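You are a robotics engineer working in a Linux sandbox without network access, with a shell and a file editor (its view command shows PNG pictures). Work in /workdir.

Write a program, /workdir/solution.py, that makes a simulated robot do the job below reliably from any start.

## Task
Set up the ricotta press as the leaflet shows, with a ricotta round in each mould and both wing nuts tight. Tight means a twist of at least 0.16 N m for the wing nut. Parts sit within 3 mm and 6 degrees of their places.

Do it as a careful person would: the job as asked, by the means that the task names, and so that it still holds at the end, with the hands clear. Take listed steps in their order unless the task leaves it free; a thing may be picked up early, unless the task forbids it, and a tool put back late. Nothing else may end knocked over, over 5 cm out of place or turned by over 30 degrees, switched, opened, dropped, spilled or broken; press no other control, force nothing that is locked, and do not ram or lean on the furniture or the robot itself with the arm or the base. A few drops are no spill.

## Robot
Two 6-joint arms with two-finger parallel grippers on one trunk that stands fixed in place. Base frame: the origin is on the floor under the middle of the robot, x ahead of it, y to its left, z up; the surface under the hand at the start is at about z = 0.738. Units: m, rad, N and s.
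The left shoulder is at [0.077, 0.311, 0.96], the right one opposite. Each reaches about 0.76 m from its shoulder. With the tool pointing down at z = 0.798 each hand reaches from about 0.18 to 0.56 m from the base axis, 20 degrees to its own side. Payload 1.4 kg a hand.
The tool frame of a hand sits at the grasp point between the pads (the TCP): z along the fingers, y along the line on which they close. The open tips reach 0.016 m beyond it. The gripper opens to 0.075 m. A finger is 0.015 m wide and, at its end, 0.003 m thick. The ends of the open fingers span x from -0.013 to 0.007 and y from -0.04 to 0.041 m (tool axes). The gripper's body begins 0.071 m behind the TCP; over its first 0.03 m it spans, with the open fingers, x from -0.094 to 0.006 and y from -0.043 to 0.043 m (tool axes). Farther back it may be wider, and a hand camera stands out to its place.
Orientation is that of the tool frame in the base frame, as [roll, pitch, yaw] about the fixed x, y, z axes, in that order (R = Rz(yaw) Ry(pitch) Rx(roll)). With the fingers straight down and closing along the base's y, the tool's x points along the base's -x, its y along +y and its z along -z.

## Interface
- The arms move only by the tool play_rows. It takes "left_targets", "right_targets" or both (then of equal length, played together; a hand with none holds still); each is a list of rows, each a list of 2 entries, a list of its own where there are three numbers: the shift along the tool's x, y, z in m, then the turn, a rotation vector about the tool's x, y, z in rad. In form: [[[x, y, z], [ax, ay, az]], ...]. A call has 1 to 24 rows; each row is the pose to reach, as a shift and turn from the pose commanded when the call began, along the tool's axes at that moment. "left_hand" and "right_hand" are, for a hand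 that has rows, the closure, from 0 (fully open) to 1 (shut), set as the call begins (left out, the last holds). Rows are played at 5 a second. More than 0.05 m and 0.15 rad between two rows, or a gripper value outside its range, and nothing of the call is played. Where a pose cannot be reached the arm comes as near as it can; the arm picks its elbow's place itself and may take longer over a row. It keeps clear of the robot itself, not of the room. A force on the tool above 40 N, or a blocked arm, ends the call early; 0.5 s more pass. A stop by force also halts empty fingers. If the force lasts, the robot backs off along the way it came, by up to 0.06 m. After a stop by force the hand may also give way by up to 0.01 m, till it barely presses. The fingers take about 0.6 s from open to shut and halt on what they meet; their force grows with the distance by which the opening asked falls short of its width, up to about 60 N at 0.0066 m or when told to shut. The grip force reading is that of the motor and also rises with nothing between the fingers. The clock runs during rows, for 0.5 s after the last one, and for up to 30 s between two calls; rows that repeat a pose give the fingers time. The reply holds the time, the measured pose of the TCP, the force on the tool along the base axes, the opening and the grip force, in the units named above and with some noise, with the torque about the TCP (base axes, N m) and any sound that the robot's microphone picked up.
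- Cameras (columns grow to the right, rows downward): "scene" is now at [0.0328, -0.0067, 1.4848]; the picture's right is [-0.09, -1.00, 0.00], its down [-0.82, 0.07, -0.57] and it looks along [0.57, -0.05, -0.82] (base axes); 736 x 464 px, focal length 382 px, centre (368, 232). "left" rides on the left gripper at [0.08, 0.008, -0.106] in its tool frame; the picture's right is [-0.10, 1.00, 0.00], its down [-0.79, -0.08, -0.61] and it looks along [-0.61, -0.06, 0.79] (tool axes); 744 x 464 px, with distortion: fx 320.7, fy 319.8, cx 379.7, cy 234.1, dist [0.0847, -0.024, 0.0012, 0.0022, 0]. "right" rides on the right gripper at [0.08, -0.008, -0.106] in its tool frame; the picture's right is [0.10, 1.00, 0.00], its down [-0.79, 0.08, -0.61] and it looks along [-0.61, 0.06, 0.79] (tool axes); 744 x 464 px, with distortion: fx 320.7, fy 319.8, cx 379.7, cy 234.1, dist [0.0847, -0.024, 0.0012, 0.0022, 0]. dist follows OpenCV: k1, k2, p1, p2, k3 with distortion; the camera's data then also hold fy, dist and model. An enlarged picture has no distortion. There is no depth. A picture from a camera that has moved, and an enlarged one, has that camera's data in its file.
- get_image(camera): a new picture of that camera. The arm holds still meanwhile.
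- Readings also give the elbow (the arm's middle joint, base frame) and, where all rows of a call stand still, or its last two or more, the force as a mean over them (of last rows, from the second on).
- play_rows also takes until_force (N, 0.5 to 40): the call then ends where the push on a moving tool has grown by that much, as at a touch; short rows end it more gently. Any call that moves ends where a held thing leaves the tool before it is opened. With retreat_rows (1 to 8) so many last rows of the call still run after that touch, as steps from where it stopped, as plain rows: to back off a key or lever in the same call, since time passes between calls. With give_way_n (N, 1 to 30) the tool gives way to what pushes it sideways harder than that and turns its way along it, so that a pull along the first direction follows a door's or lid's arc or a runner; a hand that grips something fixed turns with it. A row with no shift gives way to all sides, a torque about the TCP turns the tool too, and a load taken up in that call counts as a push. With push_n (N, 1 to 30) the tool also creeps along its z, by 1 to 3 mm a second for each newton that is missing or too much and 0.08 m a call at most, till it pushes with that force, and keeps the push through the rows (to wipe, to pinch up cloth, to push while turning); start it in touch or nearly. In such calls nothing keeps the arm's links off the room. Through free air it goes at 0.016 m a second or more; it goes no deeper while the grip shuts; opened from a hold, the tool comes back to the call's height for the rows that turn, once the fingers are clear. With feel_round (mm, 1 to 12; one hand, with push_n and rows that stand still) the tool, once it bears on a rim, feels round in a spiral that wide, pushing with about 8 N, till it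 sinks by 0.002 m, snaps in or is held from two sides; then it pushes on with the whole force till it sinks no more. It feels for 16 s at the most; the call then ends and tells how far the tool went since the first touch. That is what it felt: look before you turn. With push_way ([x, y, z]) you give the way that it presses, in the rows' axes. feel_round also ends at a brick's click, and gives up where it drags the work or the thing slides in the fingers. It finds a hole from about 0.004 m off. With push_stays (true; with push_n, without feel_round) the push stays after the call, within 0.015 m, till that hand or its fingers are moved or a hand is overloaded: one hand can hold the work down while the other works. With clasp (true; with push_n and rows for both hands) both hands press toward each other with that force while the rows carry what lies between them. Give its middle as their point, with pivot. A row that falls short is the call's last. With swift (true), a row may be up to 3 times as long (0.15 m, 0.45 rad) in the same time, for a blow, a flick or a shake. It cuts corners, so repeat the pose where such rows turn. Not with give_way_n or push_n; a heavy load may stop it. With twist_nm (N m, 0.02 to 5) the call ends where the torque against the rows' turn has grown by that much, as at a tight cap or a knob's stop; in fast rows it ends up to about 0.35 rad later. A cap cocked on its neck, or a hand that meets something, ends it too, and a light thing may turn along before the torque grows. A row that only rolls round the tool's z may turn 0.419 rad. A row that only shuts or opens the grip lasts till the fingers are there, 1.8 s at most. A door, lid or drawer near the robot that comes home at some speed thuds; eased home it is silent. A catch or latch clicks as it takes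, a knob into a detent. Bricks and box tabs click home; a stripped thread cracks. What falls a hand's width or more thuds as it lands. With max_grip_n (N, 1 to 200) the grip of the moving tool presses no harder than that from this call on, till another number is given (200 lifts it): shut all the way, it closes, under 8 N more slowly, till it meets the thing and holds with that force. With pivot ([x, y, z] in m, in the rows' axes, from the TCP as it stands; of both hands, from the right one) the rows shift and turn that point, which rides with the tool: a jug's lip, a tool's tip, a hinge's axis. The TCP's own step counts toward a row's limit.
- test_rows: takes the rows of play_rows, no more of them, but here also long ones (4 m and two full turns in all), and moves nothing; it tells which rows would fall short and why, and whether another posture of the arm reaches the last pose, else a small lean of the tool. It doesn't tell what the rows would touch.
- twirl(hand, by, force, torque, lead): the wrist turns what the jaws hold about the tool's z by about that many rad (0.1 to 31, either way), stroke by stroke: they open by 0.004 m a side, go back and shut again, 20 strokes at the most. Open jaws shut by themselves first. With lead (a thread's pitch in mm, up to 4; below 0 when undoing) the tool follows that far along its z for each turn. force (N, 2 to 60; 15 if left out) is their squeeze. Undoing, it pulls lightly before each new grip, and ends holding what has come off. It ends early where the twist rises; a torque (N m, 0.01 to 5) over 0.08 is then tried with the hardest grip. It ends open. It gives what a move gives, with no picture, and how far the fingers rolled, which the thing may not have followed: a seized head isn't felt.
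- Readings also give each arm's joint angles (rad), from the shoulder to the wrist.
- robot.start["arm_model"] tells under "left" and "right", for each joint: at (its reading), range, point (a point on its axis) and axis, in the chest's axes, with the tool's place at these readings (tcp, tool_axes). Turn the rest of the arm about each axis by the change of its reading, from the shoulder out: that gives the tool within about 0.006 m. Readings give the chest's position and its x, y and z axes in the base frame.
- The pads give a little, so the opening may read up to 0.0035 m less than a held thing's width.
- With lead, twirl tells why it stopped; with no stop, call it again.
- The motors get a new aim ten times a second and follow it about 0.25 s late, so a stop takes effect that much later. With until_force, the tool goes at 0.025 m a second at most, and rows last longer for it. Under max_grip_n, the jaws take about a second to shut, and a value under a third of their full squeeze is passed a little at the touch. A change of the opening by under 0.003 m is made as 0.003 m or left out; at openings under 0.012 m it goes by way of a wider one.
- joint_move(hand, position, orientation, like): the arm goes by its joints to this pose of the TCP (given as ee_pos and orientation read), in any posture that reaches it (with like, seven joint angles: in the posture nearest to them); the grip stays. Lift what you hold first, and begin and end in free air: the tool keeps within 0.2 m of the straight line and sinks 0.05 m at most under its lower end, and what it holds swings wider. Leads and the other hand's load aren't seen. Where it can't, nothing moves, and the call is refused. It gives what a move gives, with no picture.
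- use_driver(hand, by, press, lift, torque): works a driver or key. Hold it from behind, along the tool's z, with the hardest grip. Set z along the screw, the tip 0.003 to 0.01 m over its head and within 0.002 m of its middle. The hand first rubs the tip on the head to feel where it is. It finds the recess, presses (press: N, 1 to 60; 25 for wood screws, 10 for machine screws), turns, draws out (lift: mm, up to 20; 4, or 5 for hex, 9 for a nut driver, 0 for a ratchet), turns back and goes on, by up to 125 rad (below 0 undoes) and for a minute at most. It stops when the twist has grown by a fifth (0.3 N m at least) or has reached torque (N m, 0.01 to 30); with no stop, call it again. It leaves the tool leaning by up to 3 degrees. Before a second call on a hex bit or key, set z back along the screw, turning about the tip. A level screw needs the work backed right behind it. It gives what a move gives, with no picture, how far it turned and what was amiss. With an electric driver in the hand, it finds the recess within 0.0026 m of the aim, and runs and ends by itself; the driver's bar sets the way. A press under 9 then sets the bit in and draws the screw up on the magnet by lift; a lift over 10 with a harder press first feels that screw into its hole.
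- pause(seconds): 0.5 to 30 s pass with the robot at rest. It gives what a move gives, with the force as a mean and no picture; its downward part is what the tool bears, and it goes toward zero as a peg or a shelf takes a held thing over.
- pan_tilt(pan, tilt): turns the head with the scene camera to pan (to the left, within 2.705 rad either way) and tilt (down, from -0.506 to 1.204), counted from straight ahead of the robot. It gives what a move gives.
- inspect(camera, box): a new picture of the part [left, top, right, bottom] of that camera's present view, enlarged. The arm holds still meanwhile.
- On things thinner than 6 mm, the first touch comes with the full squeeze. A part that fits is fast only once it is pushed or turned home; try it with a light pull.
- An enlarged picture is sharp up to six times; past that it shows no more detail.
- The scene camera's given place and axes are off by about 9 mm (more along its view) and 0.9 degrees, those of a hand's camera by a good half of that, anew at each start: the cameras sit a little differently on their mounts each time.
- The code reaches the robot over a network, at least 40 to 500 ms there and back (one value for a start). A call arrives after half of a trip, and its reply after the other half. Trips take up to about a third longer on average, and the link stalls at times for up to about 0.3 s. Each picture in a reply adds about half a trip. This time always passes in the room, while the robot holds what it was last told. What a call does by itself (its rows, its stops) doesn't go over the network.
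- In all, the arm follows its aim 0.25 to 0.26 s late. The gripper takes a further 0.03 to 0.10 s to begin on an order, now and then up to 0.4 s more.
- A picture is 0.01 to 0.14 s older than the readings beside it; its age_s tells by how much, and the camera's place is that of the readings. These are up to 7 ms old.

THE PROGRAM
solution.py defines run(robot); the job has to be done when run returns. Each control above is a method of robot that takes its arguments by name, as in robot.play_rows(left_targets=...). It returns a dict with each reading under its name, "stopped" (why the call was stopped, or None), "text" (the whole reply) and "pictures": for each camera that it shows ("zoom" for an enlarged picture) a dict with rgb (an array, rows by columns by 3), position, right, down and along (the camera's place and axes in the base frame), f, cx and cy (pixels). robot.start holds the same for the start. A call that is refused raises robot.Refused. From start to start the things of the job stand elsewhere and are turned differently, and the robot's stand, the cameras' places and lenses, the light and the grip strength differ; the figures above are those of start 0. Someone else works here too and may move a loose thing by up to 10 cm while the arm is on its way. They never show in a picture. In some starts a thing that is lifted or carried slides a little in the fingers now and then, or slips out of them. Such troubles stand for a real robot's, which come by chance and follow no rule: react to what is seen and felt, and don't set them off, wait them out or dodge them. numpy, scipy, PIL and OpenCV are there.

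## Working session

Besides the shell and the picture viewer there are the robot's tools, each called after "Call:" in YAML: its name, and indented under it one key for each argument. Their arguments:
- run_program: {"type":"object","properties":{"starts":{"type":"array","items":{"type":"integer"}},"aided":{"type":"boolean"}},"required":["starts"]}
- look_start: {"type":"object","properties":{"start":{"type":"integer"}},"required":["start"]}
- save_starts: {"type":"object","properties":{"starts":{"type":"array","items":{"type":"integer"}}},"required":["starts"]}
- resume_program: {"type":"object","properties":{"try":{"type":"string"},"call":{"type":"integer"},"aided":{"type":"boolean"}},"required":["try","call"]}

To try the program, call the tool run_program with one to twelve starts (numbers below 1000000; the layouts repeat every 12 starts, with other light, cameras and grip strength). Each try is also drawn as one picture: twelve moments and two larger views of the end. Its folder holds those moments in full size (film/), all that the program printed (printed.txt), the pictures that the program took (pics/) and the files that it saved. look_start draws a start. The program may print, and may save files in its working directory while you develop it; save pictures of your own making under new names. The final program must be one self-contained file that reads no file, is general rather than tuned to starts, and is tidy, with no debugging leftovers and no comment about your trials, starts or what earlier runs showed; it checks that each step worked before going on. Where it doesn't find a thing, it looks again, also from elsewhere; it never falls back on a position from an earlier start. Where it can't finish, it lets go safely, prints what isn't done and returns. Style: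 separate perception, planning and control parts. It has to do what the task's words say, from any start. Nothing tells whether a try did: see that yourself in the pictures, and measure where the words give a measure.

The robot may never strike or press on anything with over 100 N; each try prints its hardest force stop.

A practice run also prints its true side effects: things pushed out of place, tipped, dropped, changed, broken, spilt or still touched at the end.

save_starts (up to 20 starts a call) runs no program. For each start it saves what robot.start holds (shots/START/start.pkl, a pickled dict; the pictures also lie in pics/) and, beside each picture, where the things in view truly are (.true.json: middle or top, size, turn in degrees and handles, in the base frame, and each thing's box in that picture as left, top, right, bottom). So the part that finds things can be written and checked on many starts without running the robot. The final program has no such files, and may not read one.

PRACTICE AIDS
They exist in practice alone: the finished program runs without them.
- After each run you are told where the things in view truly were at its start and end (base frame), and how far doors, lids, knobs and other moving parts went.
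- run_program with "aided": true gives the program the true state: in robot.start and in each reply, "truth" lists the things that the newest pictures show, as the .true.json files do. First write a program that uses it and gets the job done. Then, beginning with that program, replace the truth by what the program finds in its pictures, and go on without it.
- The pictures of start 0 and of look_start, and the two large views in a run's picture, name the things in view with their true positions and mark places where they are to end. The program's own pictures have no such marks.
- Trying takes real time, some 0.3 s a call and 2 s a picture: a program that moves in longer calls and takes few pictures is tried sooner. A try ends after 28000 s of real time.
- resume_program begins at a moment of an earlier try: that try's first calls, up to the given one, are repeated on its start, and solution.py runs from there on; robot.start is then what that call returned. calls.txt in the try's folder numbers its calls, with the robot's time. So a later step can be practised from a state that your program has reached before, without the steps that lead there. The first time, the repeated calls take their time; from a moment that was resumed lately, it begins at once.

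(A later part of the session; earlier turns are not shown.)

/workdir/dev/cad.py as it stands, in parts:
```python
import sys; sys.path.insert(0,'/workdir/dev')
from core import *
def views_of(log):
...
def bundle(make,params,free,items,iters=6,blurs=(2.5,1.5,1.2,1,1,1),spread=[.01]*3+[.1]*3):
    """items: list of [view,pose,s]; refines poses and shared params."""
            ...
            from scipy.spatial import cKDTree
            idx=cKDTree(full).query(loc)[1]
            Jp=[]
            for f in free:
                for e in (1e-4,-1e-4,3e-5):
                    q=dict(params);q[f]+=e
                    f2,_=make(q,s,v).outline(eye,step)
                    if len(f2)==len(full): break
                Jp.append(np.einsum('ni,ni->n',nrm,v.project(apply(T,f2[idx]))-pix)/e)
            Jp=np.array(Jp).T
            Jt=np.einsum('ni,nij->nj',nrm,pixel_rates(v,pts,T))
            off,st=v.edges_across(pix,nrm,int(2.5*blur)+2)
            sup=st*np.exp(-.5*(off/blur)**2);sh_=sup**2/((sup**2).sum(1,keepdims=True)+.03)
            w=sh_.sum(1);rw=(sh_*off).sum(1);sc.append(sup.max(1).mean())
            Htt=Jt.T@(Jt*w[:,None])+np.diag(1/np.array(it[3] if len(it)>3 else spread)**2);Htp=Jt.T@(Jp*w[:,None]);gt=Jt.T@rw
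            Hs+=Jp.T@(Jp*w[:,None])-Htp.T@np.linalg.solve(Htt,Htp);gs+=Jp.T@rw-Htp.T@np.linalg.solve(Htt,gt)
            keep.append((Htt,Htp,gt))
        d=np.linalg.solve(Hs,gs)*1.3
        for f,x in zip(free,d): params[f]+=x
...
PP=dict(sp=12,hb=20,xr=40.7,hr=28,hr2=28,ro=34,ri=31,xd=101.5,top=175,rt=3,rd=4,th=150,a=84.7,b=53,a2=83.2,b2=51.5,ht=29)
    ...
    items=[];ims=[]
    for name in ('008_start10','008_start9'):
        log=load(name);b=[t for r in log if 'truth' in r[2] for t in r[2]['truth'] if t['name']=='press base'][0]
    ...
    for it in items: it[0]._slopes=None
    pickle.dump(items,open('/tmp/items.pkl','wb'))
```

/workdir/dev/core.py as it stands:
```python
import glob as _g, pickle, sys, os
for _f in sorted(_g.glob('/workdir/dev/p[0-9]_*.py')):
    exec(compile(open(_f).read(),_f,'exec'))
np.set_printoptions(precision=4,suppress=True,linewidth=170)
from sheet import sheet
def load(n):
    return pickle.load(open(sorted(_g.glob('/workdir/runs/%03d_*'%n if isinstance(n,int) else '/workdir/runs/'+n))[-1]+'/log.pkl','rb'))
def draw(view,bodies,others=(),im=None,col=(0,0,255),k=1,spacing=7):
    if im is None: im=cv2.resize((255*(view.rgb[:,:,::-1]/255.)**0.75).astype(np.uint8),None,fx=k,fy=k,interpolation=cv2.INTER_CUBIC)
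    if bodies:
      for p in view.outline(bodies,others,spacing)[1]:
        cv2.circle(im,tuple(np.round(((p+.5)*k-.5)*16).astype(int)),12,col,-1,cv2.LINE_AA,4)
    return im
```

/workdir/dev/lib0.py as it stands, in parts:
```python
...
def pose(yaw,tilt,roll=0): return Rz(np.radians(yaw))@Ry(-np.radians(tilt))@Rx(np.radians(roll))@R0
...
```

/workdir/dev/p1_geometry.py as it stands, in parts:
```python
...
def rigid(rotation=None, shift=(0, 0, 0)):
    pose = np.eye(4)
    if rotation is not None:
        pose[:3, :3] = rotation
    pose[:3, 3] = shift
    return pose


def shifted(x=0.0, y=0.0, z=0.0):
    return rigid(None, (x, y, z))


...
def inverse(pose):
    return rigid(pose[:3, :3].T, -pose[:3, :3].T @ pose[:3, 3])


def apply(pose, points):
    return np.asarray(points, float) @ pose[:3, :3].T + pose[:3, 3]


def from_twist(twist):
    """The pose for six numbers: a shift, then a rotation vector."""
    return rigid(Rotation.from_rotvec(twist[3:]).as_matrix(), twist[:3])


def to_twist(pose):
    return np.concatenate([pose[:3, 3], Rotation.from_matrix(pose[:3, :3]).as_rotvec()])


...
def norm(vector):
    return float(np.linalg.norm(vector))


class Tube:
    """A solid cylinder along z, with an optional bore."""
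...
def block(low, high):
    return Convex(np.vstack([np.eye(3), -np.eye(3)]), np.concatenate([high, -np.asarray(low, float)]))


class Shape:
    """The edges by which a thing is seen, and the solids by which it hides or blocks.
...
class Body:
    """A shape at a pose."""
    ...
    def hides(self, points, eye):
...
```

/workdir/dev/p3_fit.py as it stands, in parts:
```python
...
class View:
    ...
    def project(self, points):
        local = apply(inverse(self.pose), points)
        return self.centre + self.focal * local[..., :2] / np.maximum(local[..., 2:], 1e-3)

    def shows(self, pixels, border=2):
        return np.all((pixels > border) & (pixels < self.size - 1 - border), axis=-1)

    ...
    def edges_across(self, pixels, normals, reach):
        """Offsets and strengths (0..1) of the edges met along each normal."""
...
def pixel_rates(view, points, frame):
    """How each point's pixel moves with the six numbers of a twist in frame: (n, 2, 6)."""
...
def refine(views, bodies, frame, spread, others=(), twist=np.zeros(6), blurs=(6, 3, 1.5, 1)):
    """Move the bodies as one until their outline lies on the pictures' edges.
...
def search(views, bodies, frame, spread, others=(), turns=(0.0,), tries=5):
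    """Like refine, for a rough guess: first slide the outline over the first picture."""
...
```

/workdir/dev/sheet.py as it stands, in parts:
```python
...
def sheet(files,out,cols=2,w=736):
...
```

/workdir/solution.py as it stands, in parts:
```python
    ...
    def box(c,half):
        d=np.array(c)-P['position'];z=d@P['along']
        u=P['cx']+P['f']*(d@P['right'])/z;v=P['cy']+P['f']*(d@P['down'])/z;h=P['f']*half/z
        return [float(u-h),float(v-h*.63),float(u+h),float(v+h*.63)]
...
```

View /tmp/a.png

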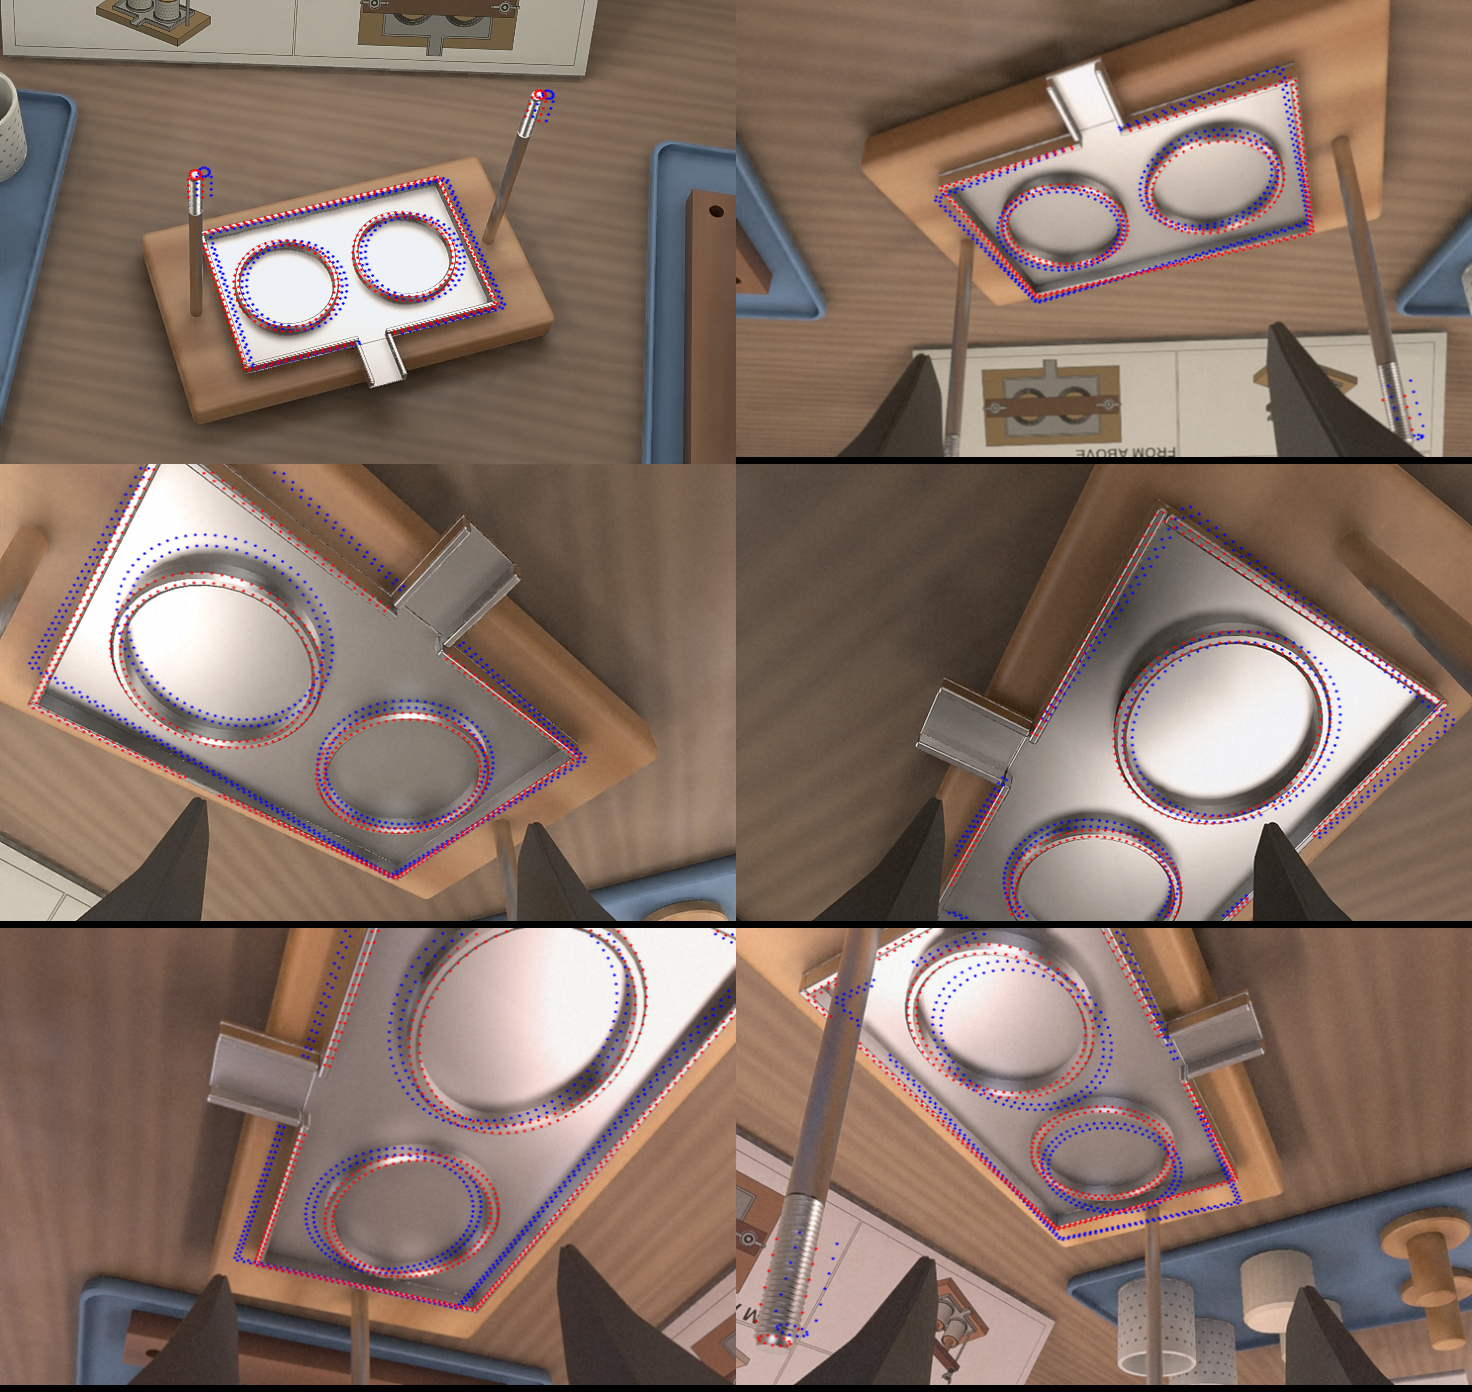

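```bash
cd /workdir; cat > /tmp/c2.py <<'EOF'
import sys; sys.path.insert(0,'/workdir/dev')
from cad import *
items=pickle.load(open('/tmp/items.pkl','rb'))
items=[it for i,it in enumerate(items) if i%2==0 or it[0].cam=='scene']
p=bundle(press,PP,['xr','hr','hr2','ro','ri','xd','top','rt','rd','b','a2','b2'],items,blurs=(3,2.5,2,1.5,1.5,1.2,1,1,1))
def section(items,gen,A,Z):
    acc=np.zeros((len(Z),len(A)));cnt=acc.copy()
    for v,T,s in items:
        gx,gy=v.slopes
        for base,dirn,tan in gen():
            P=(base+A[None,:,None]*dirn+Z[:,None,None]*UP)*s*MM
            W=apply(T,P.reshape(-1,3));px=v.project(W);t=v.project(W+1e-4*(T[:3,:3]@tan))-px;t/=np.linalg.norm(t,axis=1,keepdims=True)
            ok=v.shows(px)
            for b in v.screens:
                if b.hides(W[len(W)//2][None],v.eye)[0]: ok[:]=False
            if ok.mean()<1: continue
            m=px.reshape(len(Z),len(A),2).astype(np.float32);t=t.reshape(len(Z),len(A),2)
            a=cv2.remap(gx,m,None,cv2.INTER_LINEAR);b=cv2.remap(gy,m,None,cv2.INTER_LINEAR)
            g=np.linalg.norm(-a*t[...,1:]+b*t[...,:1],axis=2)
            acc+=g/(g+6);cnt+=1
    im=acc/cnt;im=(im-im.min())/(im.max()-im.min())
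    im=cv2.applyColorMap((im**1.5*255).astype(np.uint8)[::-1],cv2.COLORMAP_INFERNO);K=int(460/max(len(A)*464/736,len(Z)));im=cv2.resize(im,None,fx=K,fy=K,interpolation=cv2.INTER_CUBIC)
    st=2 if A[-1]-A[0]<30 else 5
    for a in range(int(A[0]),int(A[-1])+1):
        if a%st==0: x=int(((a-A[0])/(A[1]-A[0])+.5)*K);cv2.line(im,(x,0),(x,8),(255,255,255));cv2.putText(im,str(a),(x-8,22),0,.4,(0,255,0))
    for z in range(int(Z[0]),int(Z[-1])+1):
        if z%st==0: y=int(((Z[-1]-z)/(Z[1]-Z[0])+.5)*K);cv2.line(im,(0,y),(8,y),(255,255,255));cv2.putText(im,str(z),(10,y+4),0,.4,(0,255,0))
    return im
def ring(x0):
    def g():
        for x in (-1,1):
            for a in np.arange(0,6.28,.3): yield np.array([x*x0,0,0]),np.array([np.cos(a),np.sin(a),0]),np.array([-np.sin(a),np.cos(a),0])
    return g
def longs():
    for sg in (-1,1):
        for x in (-70,-50,-30,30,50,70): yield np.array([x,0,0]),np.array([0,sg,0]),np.array([1,0,0])
def shorts():
    for sg in (-1,1):
        for y in (-45,-30,-15,15,30,45): yield np.array([0,y,0]),np.array([sg,0,0]),np.array([0,1,0])
ims=[section(items,ring(p['xr']),np.arange(24,42,.2),np.arange(18,33,.2)),section(items,longs,np.arange(45,72,.3),np.arange(-3,33,.3)),
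 section(items,shorts,np.arange(78,126,.4),np.arange(-3,33,.4)),section(items,ring(p['xd']),np.arange(0,8,.1),np.arange(169,178,.1))]
sheet(ims,'/tmp/a.png',2,736)
EOF
time python3 /tmp/c2.py
```

```text
blur 3 score 0.801 xr=40.82 hr=28.19 hr2=28.20 ro=33.82 ri=31.10 xd=101.92 top=174.63 rt=3.03 rd=3.88 b=52.76 a2=83.44 b2=51.56
blur 2.5 score 0.774 xr=40.83 hr=28.30 hr2=28.26 ro=33.77 ri=31.05 xd=101.97 top=174.47 rt=3.00 rd=3.87 b=52.68 a2=83.40 b2=51.50
blur 2 score 0.739 xr=40.81 hr=28.34 hr2=28.21 ro=33.79 ri=30.93 xd=101.89 top=174.29 rt=2.98 rd=3.86 b=52.67 a2=83.24 b2=51.34
blur 1.5 score 0.688 xr=40.80 hr=28.31 hr2=28.10 ro=33.85 ri=30.83 xd=101.78 top=174.07 rt=2.98 rd=3.87 b=52.71 a2=83.09 b2=51.18
blur 1.5 score 0.701 xr=40.80 hr=28.31 hr2=28.05 ro=33.90 ri=30.78 xd=101.73 top=173.90 rt=2.99 rd=3.89 b=52.73 a2=83.06 b2=51.11
blur 1.2 score 0.655 xr=40.80 hr=28.30 hr2=27.98 ro=33.93 ri=30.75 xd=101.64 top=173.71 rt=2.99 rd=3.91 b=52.77 a2=83.03 b2=51.03
blur 1 score 0.616 xr=40.79 hr=28.30 hr2=27.94 ro=33.97 ri=30.71 xd=101.63 top=173.62 rt=2.99 rd=3.92 b=52.79 a2=83.02 b2=50.93
blur 1 score 0.625 xr=40.79 hr=28.32 hr2=27.94 ro=34.00 ri=30.68 xd=101.60 top=173.51 rt=3.00 rd=3.92 b=52.79 a2=83.02 b2=50.85
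blur 1 score 0.631 xr=40.78 hr=28.35 hr2=27.93 ro=34.02 ri=30.65 xd=101.61 top=173.51 rt=3.00 rd=3.92 b=52.78 a2=83.01 b2=50.77
real	0m15.065s
user	0m14.708s
sys	0m0.511s
```

View /tmp/a.png

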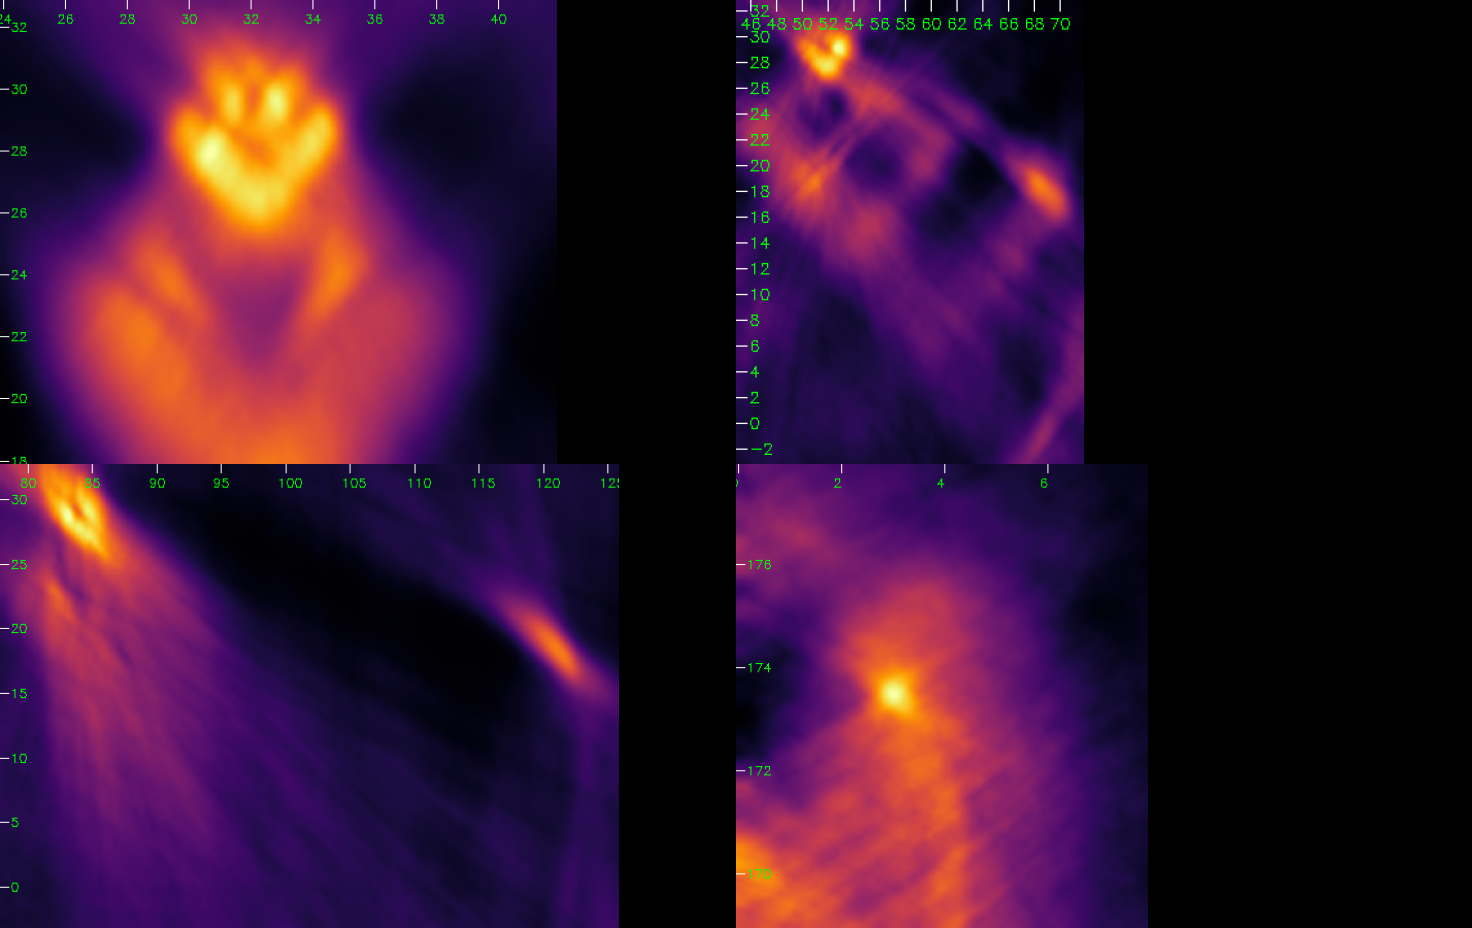

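```bash
cd /workdir; cat > /tmp/c3.py <<'EOF'
import sys; sys.path.insert(0,'/workdir/dev')
from cad import *
allitems=pickle.load(open('/tmp/items.pkl','rb'))
for it in allitems: it[1]=it[1]@shifted(0,0,-1.5e-3)
def press2(p,s,v=None):
    k=s*MM;g=lambda n:p[n]*k
    def rim(a,b,z): return [(g('sp'),-b,z),(a,-b,z),(a,b,z),(-a,b,z),(-a,-b,z),(-g('sp'),-b,z)]
    circles=[];walls=[];solids=[block([-g('A')+1.5*k,-g('B')+1.5*k,0],[g('A')-1.5*k,g('B')-1.5*k,g('hb')])]
    for x in (-1,1):
        circles+=[(x*g('xr'),g('hr'),g('ro')),(x*g('xr'),g('hr2'),g('ri')),(x*g('xd'),g('top'),g('rt')),(x*g('xr'),g('h3'),g('r3')),(x*g('xr'),g('h3'),g('r4')),(x*g('xr'),g('hf'),g('r5')),(x*g('xr'),g('hf'),g('r6'))]
        walls+=[(x*g('xd'),g('rd'),g('th'),g('top')-1.5*k)]
        solids+=[Tube(g('ro')-.6*k,0,g('h3')-.6*k,g('ri')+.6*k,x*g('xr')),Tube(g('rd')-.1*k,0,g('top')-1.2*k,x=x*g('xd'))]
    lines=[rim(g('a'),g('b'),g('ht')),rim(g('a2'),g('b2'),g('ht'))]
    e=v.eye;T=v.T;e=apply(inverse(T),e)
    A,B,h=g('A'),g('B'),g('hb')
    for sg in (-1,1):
        if sg*e[0]<A: lines.append([(sg*A,-B+5*k,h),(sg*A,B-5*k,h)])
        if sg*e[1]<B: lines+=[[(x*15*k,sg*B,h),(x*(A-5*k),sg*B,h)] for x in(-1,1)]
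        lines+=[[(sg*g('sx'),-g('b'),g('sh')),(sg*g('sx'),-g('sy'),g('sh'))]]
    lines.append([(-9*k,-g('sy'),g('sf')),(9*k,-g('sy'),g('sf'))])
    return Shape(circles,walls,lines,solids)
P2=dict(sp=12,hb=20,xr=40.9,hr=30,hr2=29.5,ro=34.1,ri=30.5,xd=102,top=175,rt=3,rd=4,th=150,a=85,b=53,a2=83.2,b2=51,ht=30.5,h3=31,r3=31.4,r4=32.9,hf=24.8,r5=30,r6=34.3,A=120.5,B=69.3,sx=11.5,sy=82,sh=30,sf=24)
for it in allitems: it[0].T=it[1]
items=[it for i,it in enumerate(allitems) if i%2==0 or it[0].cam=='scene']
p=bundle(press2,P2,'xr hr hr2 ro ri a rt rd b a2 b2 ht h3 r3 r4 hf r5 r6 A B hb sx sy sh sf'.split(),items,blurs=(3,2.5,2,1.5,1.5,1.2,1,1,1,.8,.8,.8))
ims=[draw(it[0],[Body(press2(p,it[2],it[0]),it[1])],k=2,spacing=9) for it in (items[0],items[17])]
cv2.imwrite('/tmp/a.png',np.vstack([ims[0][150:850,200:1200],ims[1][:700,:1000]]))
EOF
time python3 /tmp/c3.py | tail -4
```

```text
blur 1 score 0.624 xr=40.89 hr=31.76 hr2=31.58 ro=33.98 ri=30.60 a=85.04 rt=3.11 rd=3.89 b=52.86 a2=83.30 b2=50.49 ht=32.72 h3=33.30 r3=31.41 r4=32.91 hf=26.64 r5=30.08 r6=34.29 A=121.68 B=68.68 hb=21.83 sx=11.87 sy=83.86 sh=30.71 sf=25.30
blur 0.8 score 0.579 xr=40.87 hr=32.00 hr2=31.76 ro=33.99 ri=30.57 a=84.99 rt=3.10 rd=3.88 b=52.84 a2=83.26 b2=50.42 ht=32.90 h3=33.48 r3=31.37 r4=32.90 hf=26.86 r5=30.04 r6=34.28 A=121.61 B=68.59 hb=22.02 sx=11.87 sy=83.78 sh=30.88 sf=25.44
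blur 0.8 score 0.582 xr=40.85 hr=32.15 hr2=31.86 ro=34.01 ri=30.55 a=84.96 rt=3.09 rd=3.88 b=52.81 a2=83.24 b2=50.38 ht=33.00 h3=33.58 r3=31.36 r4=32.89 hf=26.97 r5=30.02 r6=34.27 A=121.57 B=68.55 hb=22.12 sx=11.88 sy=83.74 sh=30.98 sf=25.53
blur 0.8 score 0.584 xr=40.83 hr=32.27 hr2=31.92 ro=34.04 ri=30.54 a=84.94 rt=3.08 rd=3.88 b=52.79 a2=83.22 b2=50.35 ht=33.06 h3=33.64 r3=31.35 r4=32.88 hf=27.05 r5=30.00 r6=34.27 A=121.53 B=68.51 hb=22.18 sx=11.88 sy=83.72 sh=31.04 sf=25.60
real	0m21.476s
user	0m21.097s
sys	0m0.551s
```

View /tmp/a.png

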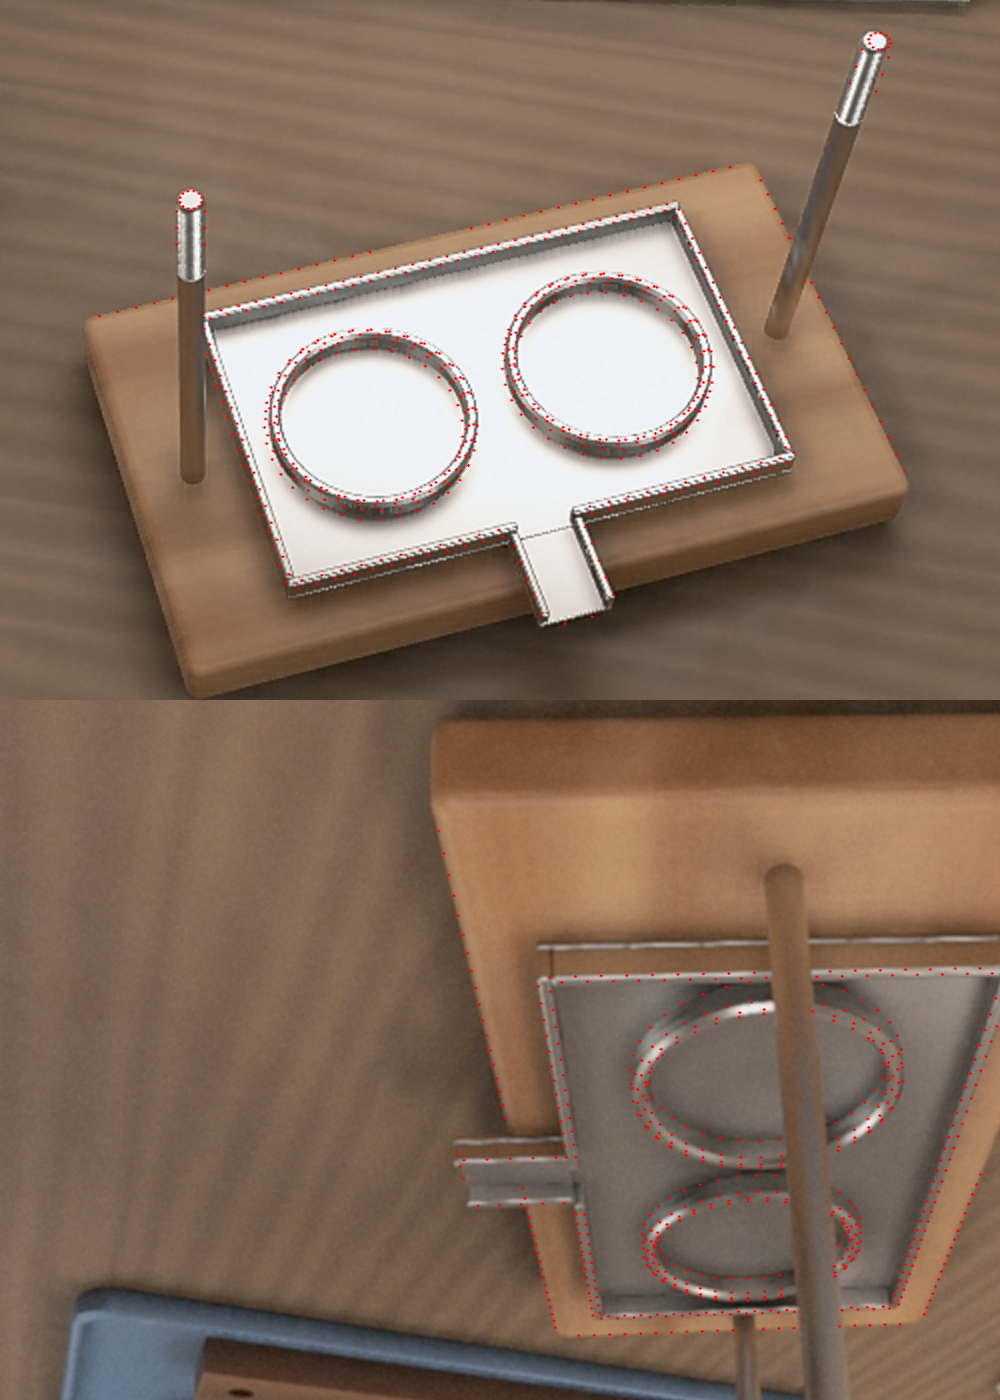

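```bash
cd /workdir; cat >> dev/cad.py <<'EOF'
EOF
cat > /tmp/c4.py <<'EOF'
import sys; sys.path.insert(0,'/workdir/dev')
exec(open('/tmp/c3.py').read().split("for it in allitems: it[0].T")[0])
from scipy.optimize import least_squares
P2.update(xr=40.85,hr=30.2,hr2=29.9,ro=34,ri=30.55,a=85,rt=3.08,rd=3.9,b=52.8,a2=83.2,b2=50.6,ht=31,h3=31.6,r3=31.35,r4=32.9,hf=25,r5=30,r6=34.27,A=121.5,B=68.5,hb=20.1,sx=11.9,sy=83.7,sh=29,sf=23.6,top=173.2)
rows={}
for v,T,s in allitems:
    v.T=T;b=Body(press2(P2,s,v),T);f=refine([v],[b],T,[.01]*3+[.1]*3,blurs=(4,3,2,1.5,1,1));T=f.motion@T;v._slopes=None
    if v.cam=='scene': print('scene',to_twist(inverse(v.F)@T)*[1e3,1e3,1e3,57.3,57.3,57.3]);continue
    rows.setdefault((v.name,v.cam),[]).append((v.q,v.tool,inverse(T)@v.pose,inverse(v.tool)@v.pose,v.F,f.score))
pickle.dump(rows,open('/tmp/rows.pkl','wb'))
for k,r in rows.items():
    print(k)
    for i,(q,tool,cam,mount,F,sc) in enumerate(r):
        true=F@cam@inverse(mount);d=true@inverse(tool)
        if i<19: print('  ',i,np.round(tool[:3,3],3),'dp',np.round((true[:3,3]-tool[:3,3])*1e3,1),'dr',np.round(to_twist(d)[3:]*57.3,1),'%.2f'%sc)
    if k[1]=='right':break
EOF
python3 /tmp/c4.py
```

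```text
scene [-2.7851  5.4991 -6.5576 -0.3032  0.0644  0.352 ]
scene [-5.3363  1.9239 -2.3328 -0.5873  0.4333  0.6405]
scene [  8.6178  27.7676 -14.5457  -0.0433  -0.3574  -0.8234]
scene [  8.0178  24.53   -12.1266  -0.2625  -0.3192  -0.8225]
('008_start10', 'left')
   0 [0.354 0.112 0.915] dp [-0.9  1.4  6.7] dr [-2.  -0.5  2. ] 0.55
   1 [0.415 0.171 0.923] dp [1.3 0.5 2.5] dr [-1.  -1.   2.3] 0.53
   2 [0.442 0.101 0.884] dp [1.1 1.4 4.1] dr [-1.2 -0.6  2.2] 0.53
   3 [0.464 0.025 0.86 ] dp [-3.  -0.2 -1.1] dr [-1.5 -1.5  2.6] 0.56
   4 [0.44  0.087 0.917] dp [-1.4 -2.  -2.5] dr [-1.4 -1.7  2.3] 0.54
   5 [0.467 0.048 0.886] dp [-0.3 -1.6  3.3] dr [-1.1 -0.3  1.9] 0.56
   6 [0.467 0.049 0.884] dp [-0.3 -1.6  3.2] dr [-1.1 -0.3  1.9] 0.57
   7 [0.467 0.05  0.884] dp [-0.6 -1.7  3.3] dr [-1.1 -0.3  1.9] 0.57
   8 [0.467 0.049 0.884] dp [-0.2 -1.4  3.3] dr [-1.1 -0.3  1.9] 0.57
   9 [0.466 0.051 0.882] dp [-0.5 -1.7  3.2] dr [-1.1 -0.4  1.9] 0.56
   10 [0.466 0.05  0.882] dp [-0.3 -1.   3.3] dr [-1.1 -0.4  2. ] 0.56
   11 [0.464 0.051 0.886] dp [-0.2 -0.7  2.7] dr [-1.  -0.3  2. ] 0.56
   12 [0.44  0.046 0.892] dp [-0.2 -0.8  2.7] dr [-1.2 -0.8  2.3] 0.57
   13 [0.458 0.066 0.868] dp [ 0.2 -2.1  0.2] dr [-1.  -1.2  2.2] 0.56
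   14 [0.439 0.096 0.879] dp [ 0.6 -1.4  1.5] dr [-0.9 -1.   2.2] 0.56
   15 [0.429 0.102 0.928] dp [-0.1  0.   4.2] dr [-1.  -0.5  2. ] 0.55
   16 [0.448 0.07  0.939] dp [-0.1  0.2  1.1] dr [-1.4 -1.3  2.5] 0.57
   17 [ 0.35  -0.016  0.93 ] dp [-2.4 -1.3  1.3] dr [-2.2 -1.   2.2] 0.62
   18 [ 0.351 -0.018  0.93 ] dp [-2.3 -1.4  1.5] dr [-2.2 -1.   2.2] 0.61
('008_start10', 'right')
   0 [0.388 0.039 0.875] dp [-4.2  1.1 -1.9] dr [ 2.7  0.9 -2.7] 0.68
   1 [0.409 0.014 0.871] dp [-6.9  0.2 -2. ] dr [ 2.7  1.4 -2. ] 0.72
   2 [ 0.434 -0.114  0.873] dp [-3.6 -9.4  3.4] dr [ 2.6  2.4 -1.7] 0.64
   3 [ 0.354 -0.067  0.926] dp [2.  3.6 6.5] dr [ 1.7  3.7 -2.3] 0.49
   4 [ 0.442 -0.045  0.917] dp [-5.2 -5.1  1.2] dr [ 2.8  1.2 -3.2] 0.68
   5 [ 0.45  -0.011  0.857] dp [-2.3 -8.6  0.2] dr [ 2.5  2.1 -3. ] 0.68
   6 [ 0.449 -0.012  0.853] dp [-2.6 -8.2  0.5] dr [ 2.5  2.1 -2.9] 0.68
   7 [ 0.451 -0.012  0.854] dp [-3.1 -7.6  0.6] dr [ 2.5  2.  -2.8] 0.68
   8 [ 0.45  -0.011  0.854] dp [-2.4 -8.6  0.4] dr [ 2.4  2.1 -2.9] 0.67
   9 [ 0.449 -0.009  0.854] dp [-2.2 -8.7  0.6] dr [ 2.5  2.1 -2.9] 0.68
   10 [ 0.45  -0.01   0.854] dp [-2.5 -8.2  0.4] dr [ 2.5  2.1 -2.8] 0.67
   11 [ 0.446 -0.012  0.858] dp [-2.9 -7.9  0.5] dr [ 2.4  2.  -2.8] 0.68
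   12 [ 0.417 -0.051  0.909] dp [-6.6 -4.5  1.6] dr [ 2.9  1.4 -2.9] 0.65
   13 [ 0.43  -0.086  0.862] dp [-6.4 -6.9  0.4] dr [ 2.9  2.1 -1.4] 0.64
   14 [ 0.449 -0.012  0.884] dp [-4.4 -4.2  1.3] dr [ 2.9  1.3 -2.8] 0.70
   15 [0.41  0.025 0.879] dp [-5.1 -1.1 -0.3] dr [ 2.5  1.1 -3. ] 0.75
   16 [ 0.433 -0.098  0.86 ] dp [-5.4 -7.   1.6] dr [ 2.7  1.9 -2.4] 0.63
   17 [0.41  0.011 0.887] dp [-3.4  0.8  1.5] dr [ 2.6  0.8 -3.1] 0.73
   18 [0.412 0.011 0.887] dp [-3.5  1.1  1.9] dr [ 2.6  0.8 -3. ] 0.73
```

```bash
cd /workdir; cat > /tmp/f.py <<'EOF'
import sys; sys.path.insert(0,'/workdir/dev')
from cad import *
groups={}
for name in ('005_start3','008_start10','008_start9'):
    for v in views_of(load(name)):
        if v.box[1]==140:
            v.pose=inverse(v.tool)@v.pose;groups.setdefault((name,v.cam),[]).append(v)
def tri(vs,pxs,sg=1):
    A=[];b=[]
    for v,px in zip(vs,pxs):
        d=v.pose[:3,:3]@np.array([*((np.array(px)-v.centre)/v.focal),1]);d/=norm(d)
        e=v.eye-np.array([0,sg*v.opening/2,0]);M=np.eye(3)-np.outer(d,d);A.append(M);b.append(M@e)
    return np.linalg.lstsq(np.vstack(A),np.concatenate(b),rcond=None)[0]*1e3
g=groups[('005_start3','left')];vs=[g[0],g[2]]
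for n,px in dict(tipo=[(587,110),(462,121)],tipi=[(572,113),(449,124)],kink=[(662,198),(513,208)],ink=[(570,165),(452,175)]).items(): print(n,tri(vs,px))
def fing(p,o):
    L=[]
    for sg in(-1,1):
        P=lambda x,t,z:(x*MM,sg*(o/2+t*MM),z*MM)
        L.append([P(p['x0'],p['t0'],p['z0']),P(p['x1'],p['t1'],p['z1']),P(p['x2'],p['t2'],-40)])
        L.append([P(p['x0'],0.3,p['zt']),P(p['x0'],2.0,p['zt'])])
        if o>0.02: L.append([P(p['x3'],p['g'],p['z3']),P(p['x4'],p['g'],p['z4']),P(p['x5'],p['g5'],-20)])
    return Shape(lines=L)
def fit(p,free,blurs):
  poses={k:np.eye(4) for k in groups}
  for k,vs in groups.items():
    v=[v for v in vs if v.opening>0.07][0]
    poses[k]=search([v],[Body(fing(p,v.opening),np.eye(4))],rigid(None,v.eye),[.004]*3+[.008]*3).motion
  for blur in blurs:
    nf=len(free);N=nf+6*len(groups);Hs=np.zeros((N,N));gs=np.zeros(N);sc=[]
    Hs[:nf,:nf]+=np.eye(nf)*0.3
    for gi,(k,vs) in enumerate(groups.items()):
        T=poses[k];sl=slice(nf+6*gi,nf+6*gi+6);fr=rigid(None,vs[0].eye);pr=1/np.array([.003]*3+[.006]*3)**2*3
        Hs[sl,sl]+=np.diag(pr);gs[sl]-=pr*to_twist(inverse(fr)@T@fr)
        for v in vs:
            sh=fing(p,v.opening);ts=np.linspace(.05,.95,14)
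            pts=lambda sh:np.vstack([a+np.outer(ts,b-a) for a,b in sh.segments])
            W=apply(T,pts(sh));px=v.project(W);tan=np.repeat([b-a for a,b in sh.segments],14,axis=0)@T[:3,:3].T
            t=v.project(W+1e-3*tan)-px;t/=np.linalg.norm(t,axis=1,keepdims=True);n=np.column_stack([-t[:,1],t[:,0]]);m=v.shows(px)
            J=np.zeros((len(W),N));J[:,sl]=np.einsum('ni,nij->nj',n,pixel_rates(v,W,T@fr))
            for j,f in enumerate(free):
                q=dict(p);q[f]+=1e-3;J[:,j]=np.einsum('ni,ni->n',n,v.project(apply(T,pts(fing(q,v.opening))))-px)/1e-3
            off,st=v.edges_across(px,n,int(2.5*blur)+2);sup=st**2*np.exp(-.5*(off/blur)**2)*m[:,None];s2=sup**2/((sup**2).sum(1,keepdims=True)+.03)
            Hs+=J.T@(J*s2.sum(1)[:,None]);gs+=J.T@(s2*off).sum(1);sc.append(np.sqrt(sup.max(1)[m]).mean())
    d=np.linalg.solve(Hs,gs)
    for f,x in zip(free,d): p[f]+=x
    for gi,k in enumerate(groups):
        fr=rigid(None,groups[k][0].eye);poses[k]=poses[k]@fr@from_twist(d[nf+6*gi:nf+6*gi+6])@inverse(fr)
  print('%.3f'%np.mean(sc),{k:round(float(x),2) for k,x in p.items()})
  for k,T in poses.items(): fr=rigid(None,groups[k][0].eye);print(k,np.round(to_twist(inverse(fr)@T@fr)*[1e3,1e3,1e3,57.3,57.3,57.3],2),np.round(T[:3,3]*1e3,1))
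  return poses
p=dict(x0=4,t0=2.6,z0=9,zt=10,x1=5,t1=6,z1=-12,x2=6,t2=16,x3=-1,z3=10,x4=-10,z4=3,x5=-34,g=0,g5=0)
poses=fit(p,[k for k in p if k not in('g',)],[10,8,8,6,6,5,4,4,3,3,2,2,2,1.5,1.5,1,1])
ims=[draw(v,[Body(fing(p,v.opening),poses[k])]) for k in list(groups)[::3] for v in groups[k][::2]]
sheet(ims[:4],'/tmp/a.png',2,640)
EOF
python3 /tmp/f.py
```

```text
tipo [11.3476  2.1508 11.5075]
tipi [10.1208 -0.1271 12.9295]
kink [ 10.6865   7.461  -14.7322]
ink [-0.6746  0.001  12.0356]
0.590 {'x0': 10.36, 't0': 1.77, 'z0': 10.9, 'zt': 10.71, 'x1': 10.41, 't1': 6.44, 'z1': -16.14, 'x2': 10.92, 't2': 16.01, 'x3': -2.11, 'z3': 14.39, 'x4': -15.21, 'z4': -0.03, 'x5': -32.57, 'g': 0.0, 'g5': 1.06}
('005_start3', 'left') [ 2.66  0.18  0.26  0.17 -0.34 -0.05] [ 2.  -0.1 -0.2]
('005_start3', 'right') [ 1.54 -5.39  0.33 -0.13 -0.34 -0.12] [ 0.9 -5.  -0.2]
('008_start10', 'left') [ 1.96  1.33 -0.61  0.9  -0.12  0.22] [ 1.8 -0.6 -0.9]
('008_start10', 'right') [-5.08 -0.88  3.22  0.31 -0.03 -0.4 ] [-5.1 -0.9  3.2]
('008_start9', 'left') [ 1.23  4.54  3.77 -0.29 -0.32 -0.2 ] [0.6 5.4 3.4]
('008_start9', 'right') [-2.07  0.99 -7.18 -0.47  1.16  1.74] [-0.1 -0.5 -5.6]
```

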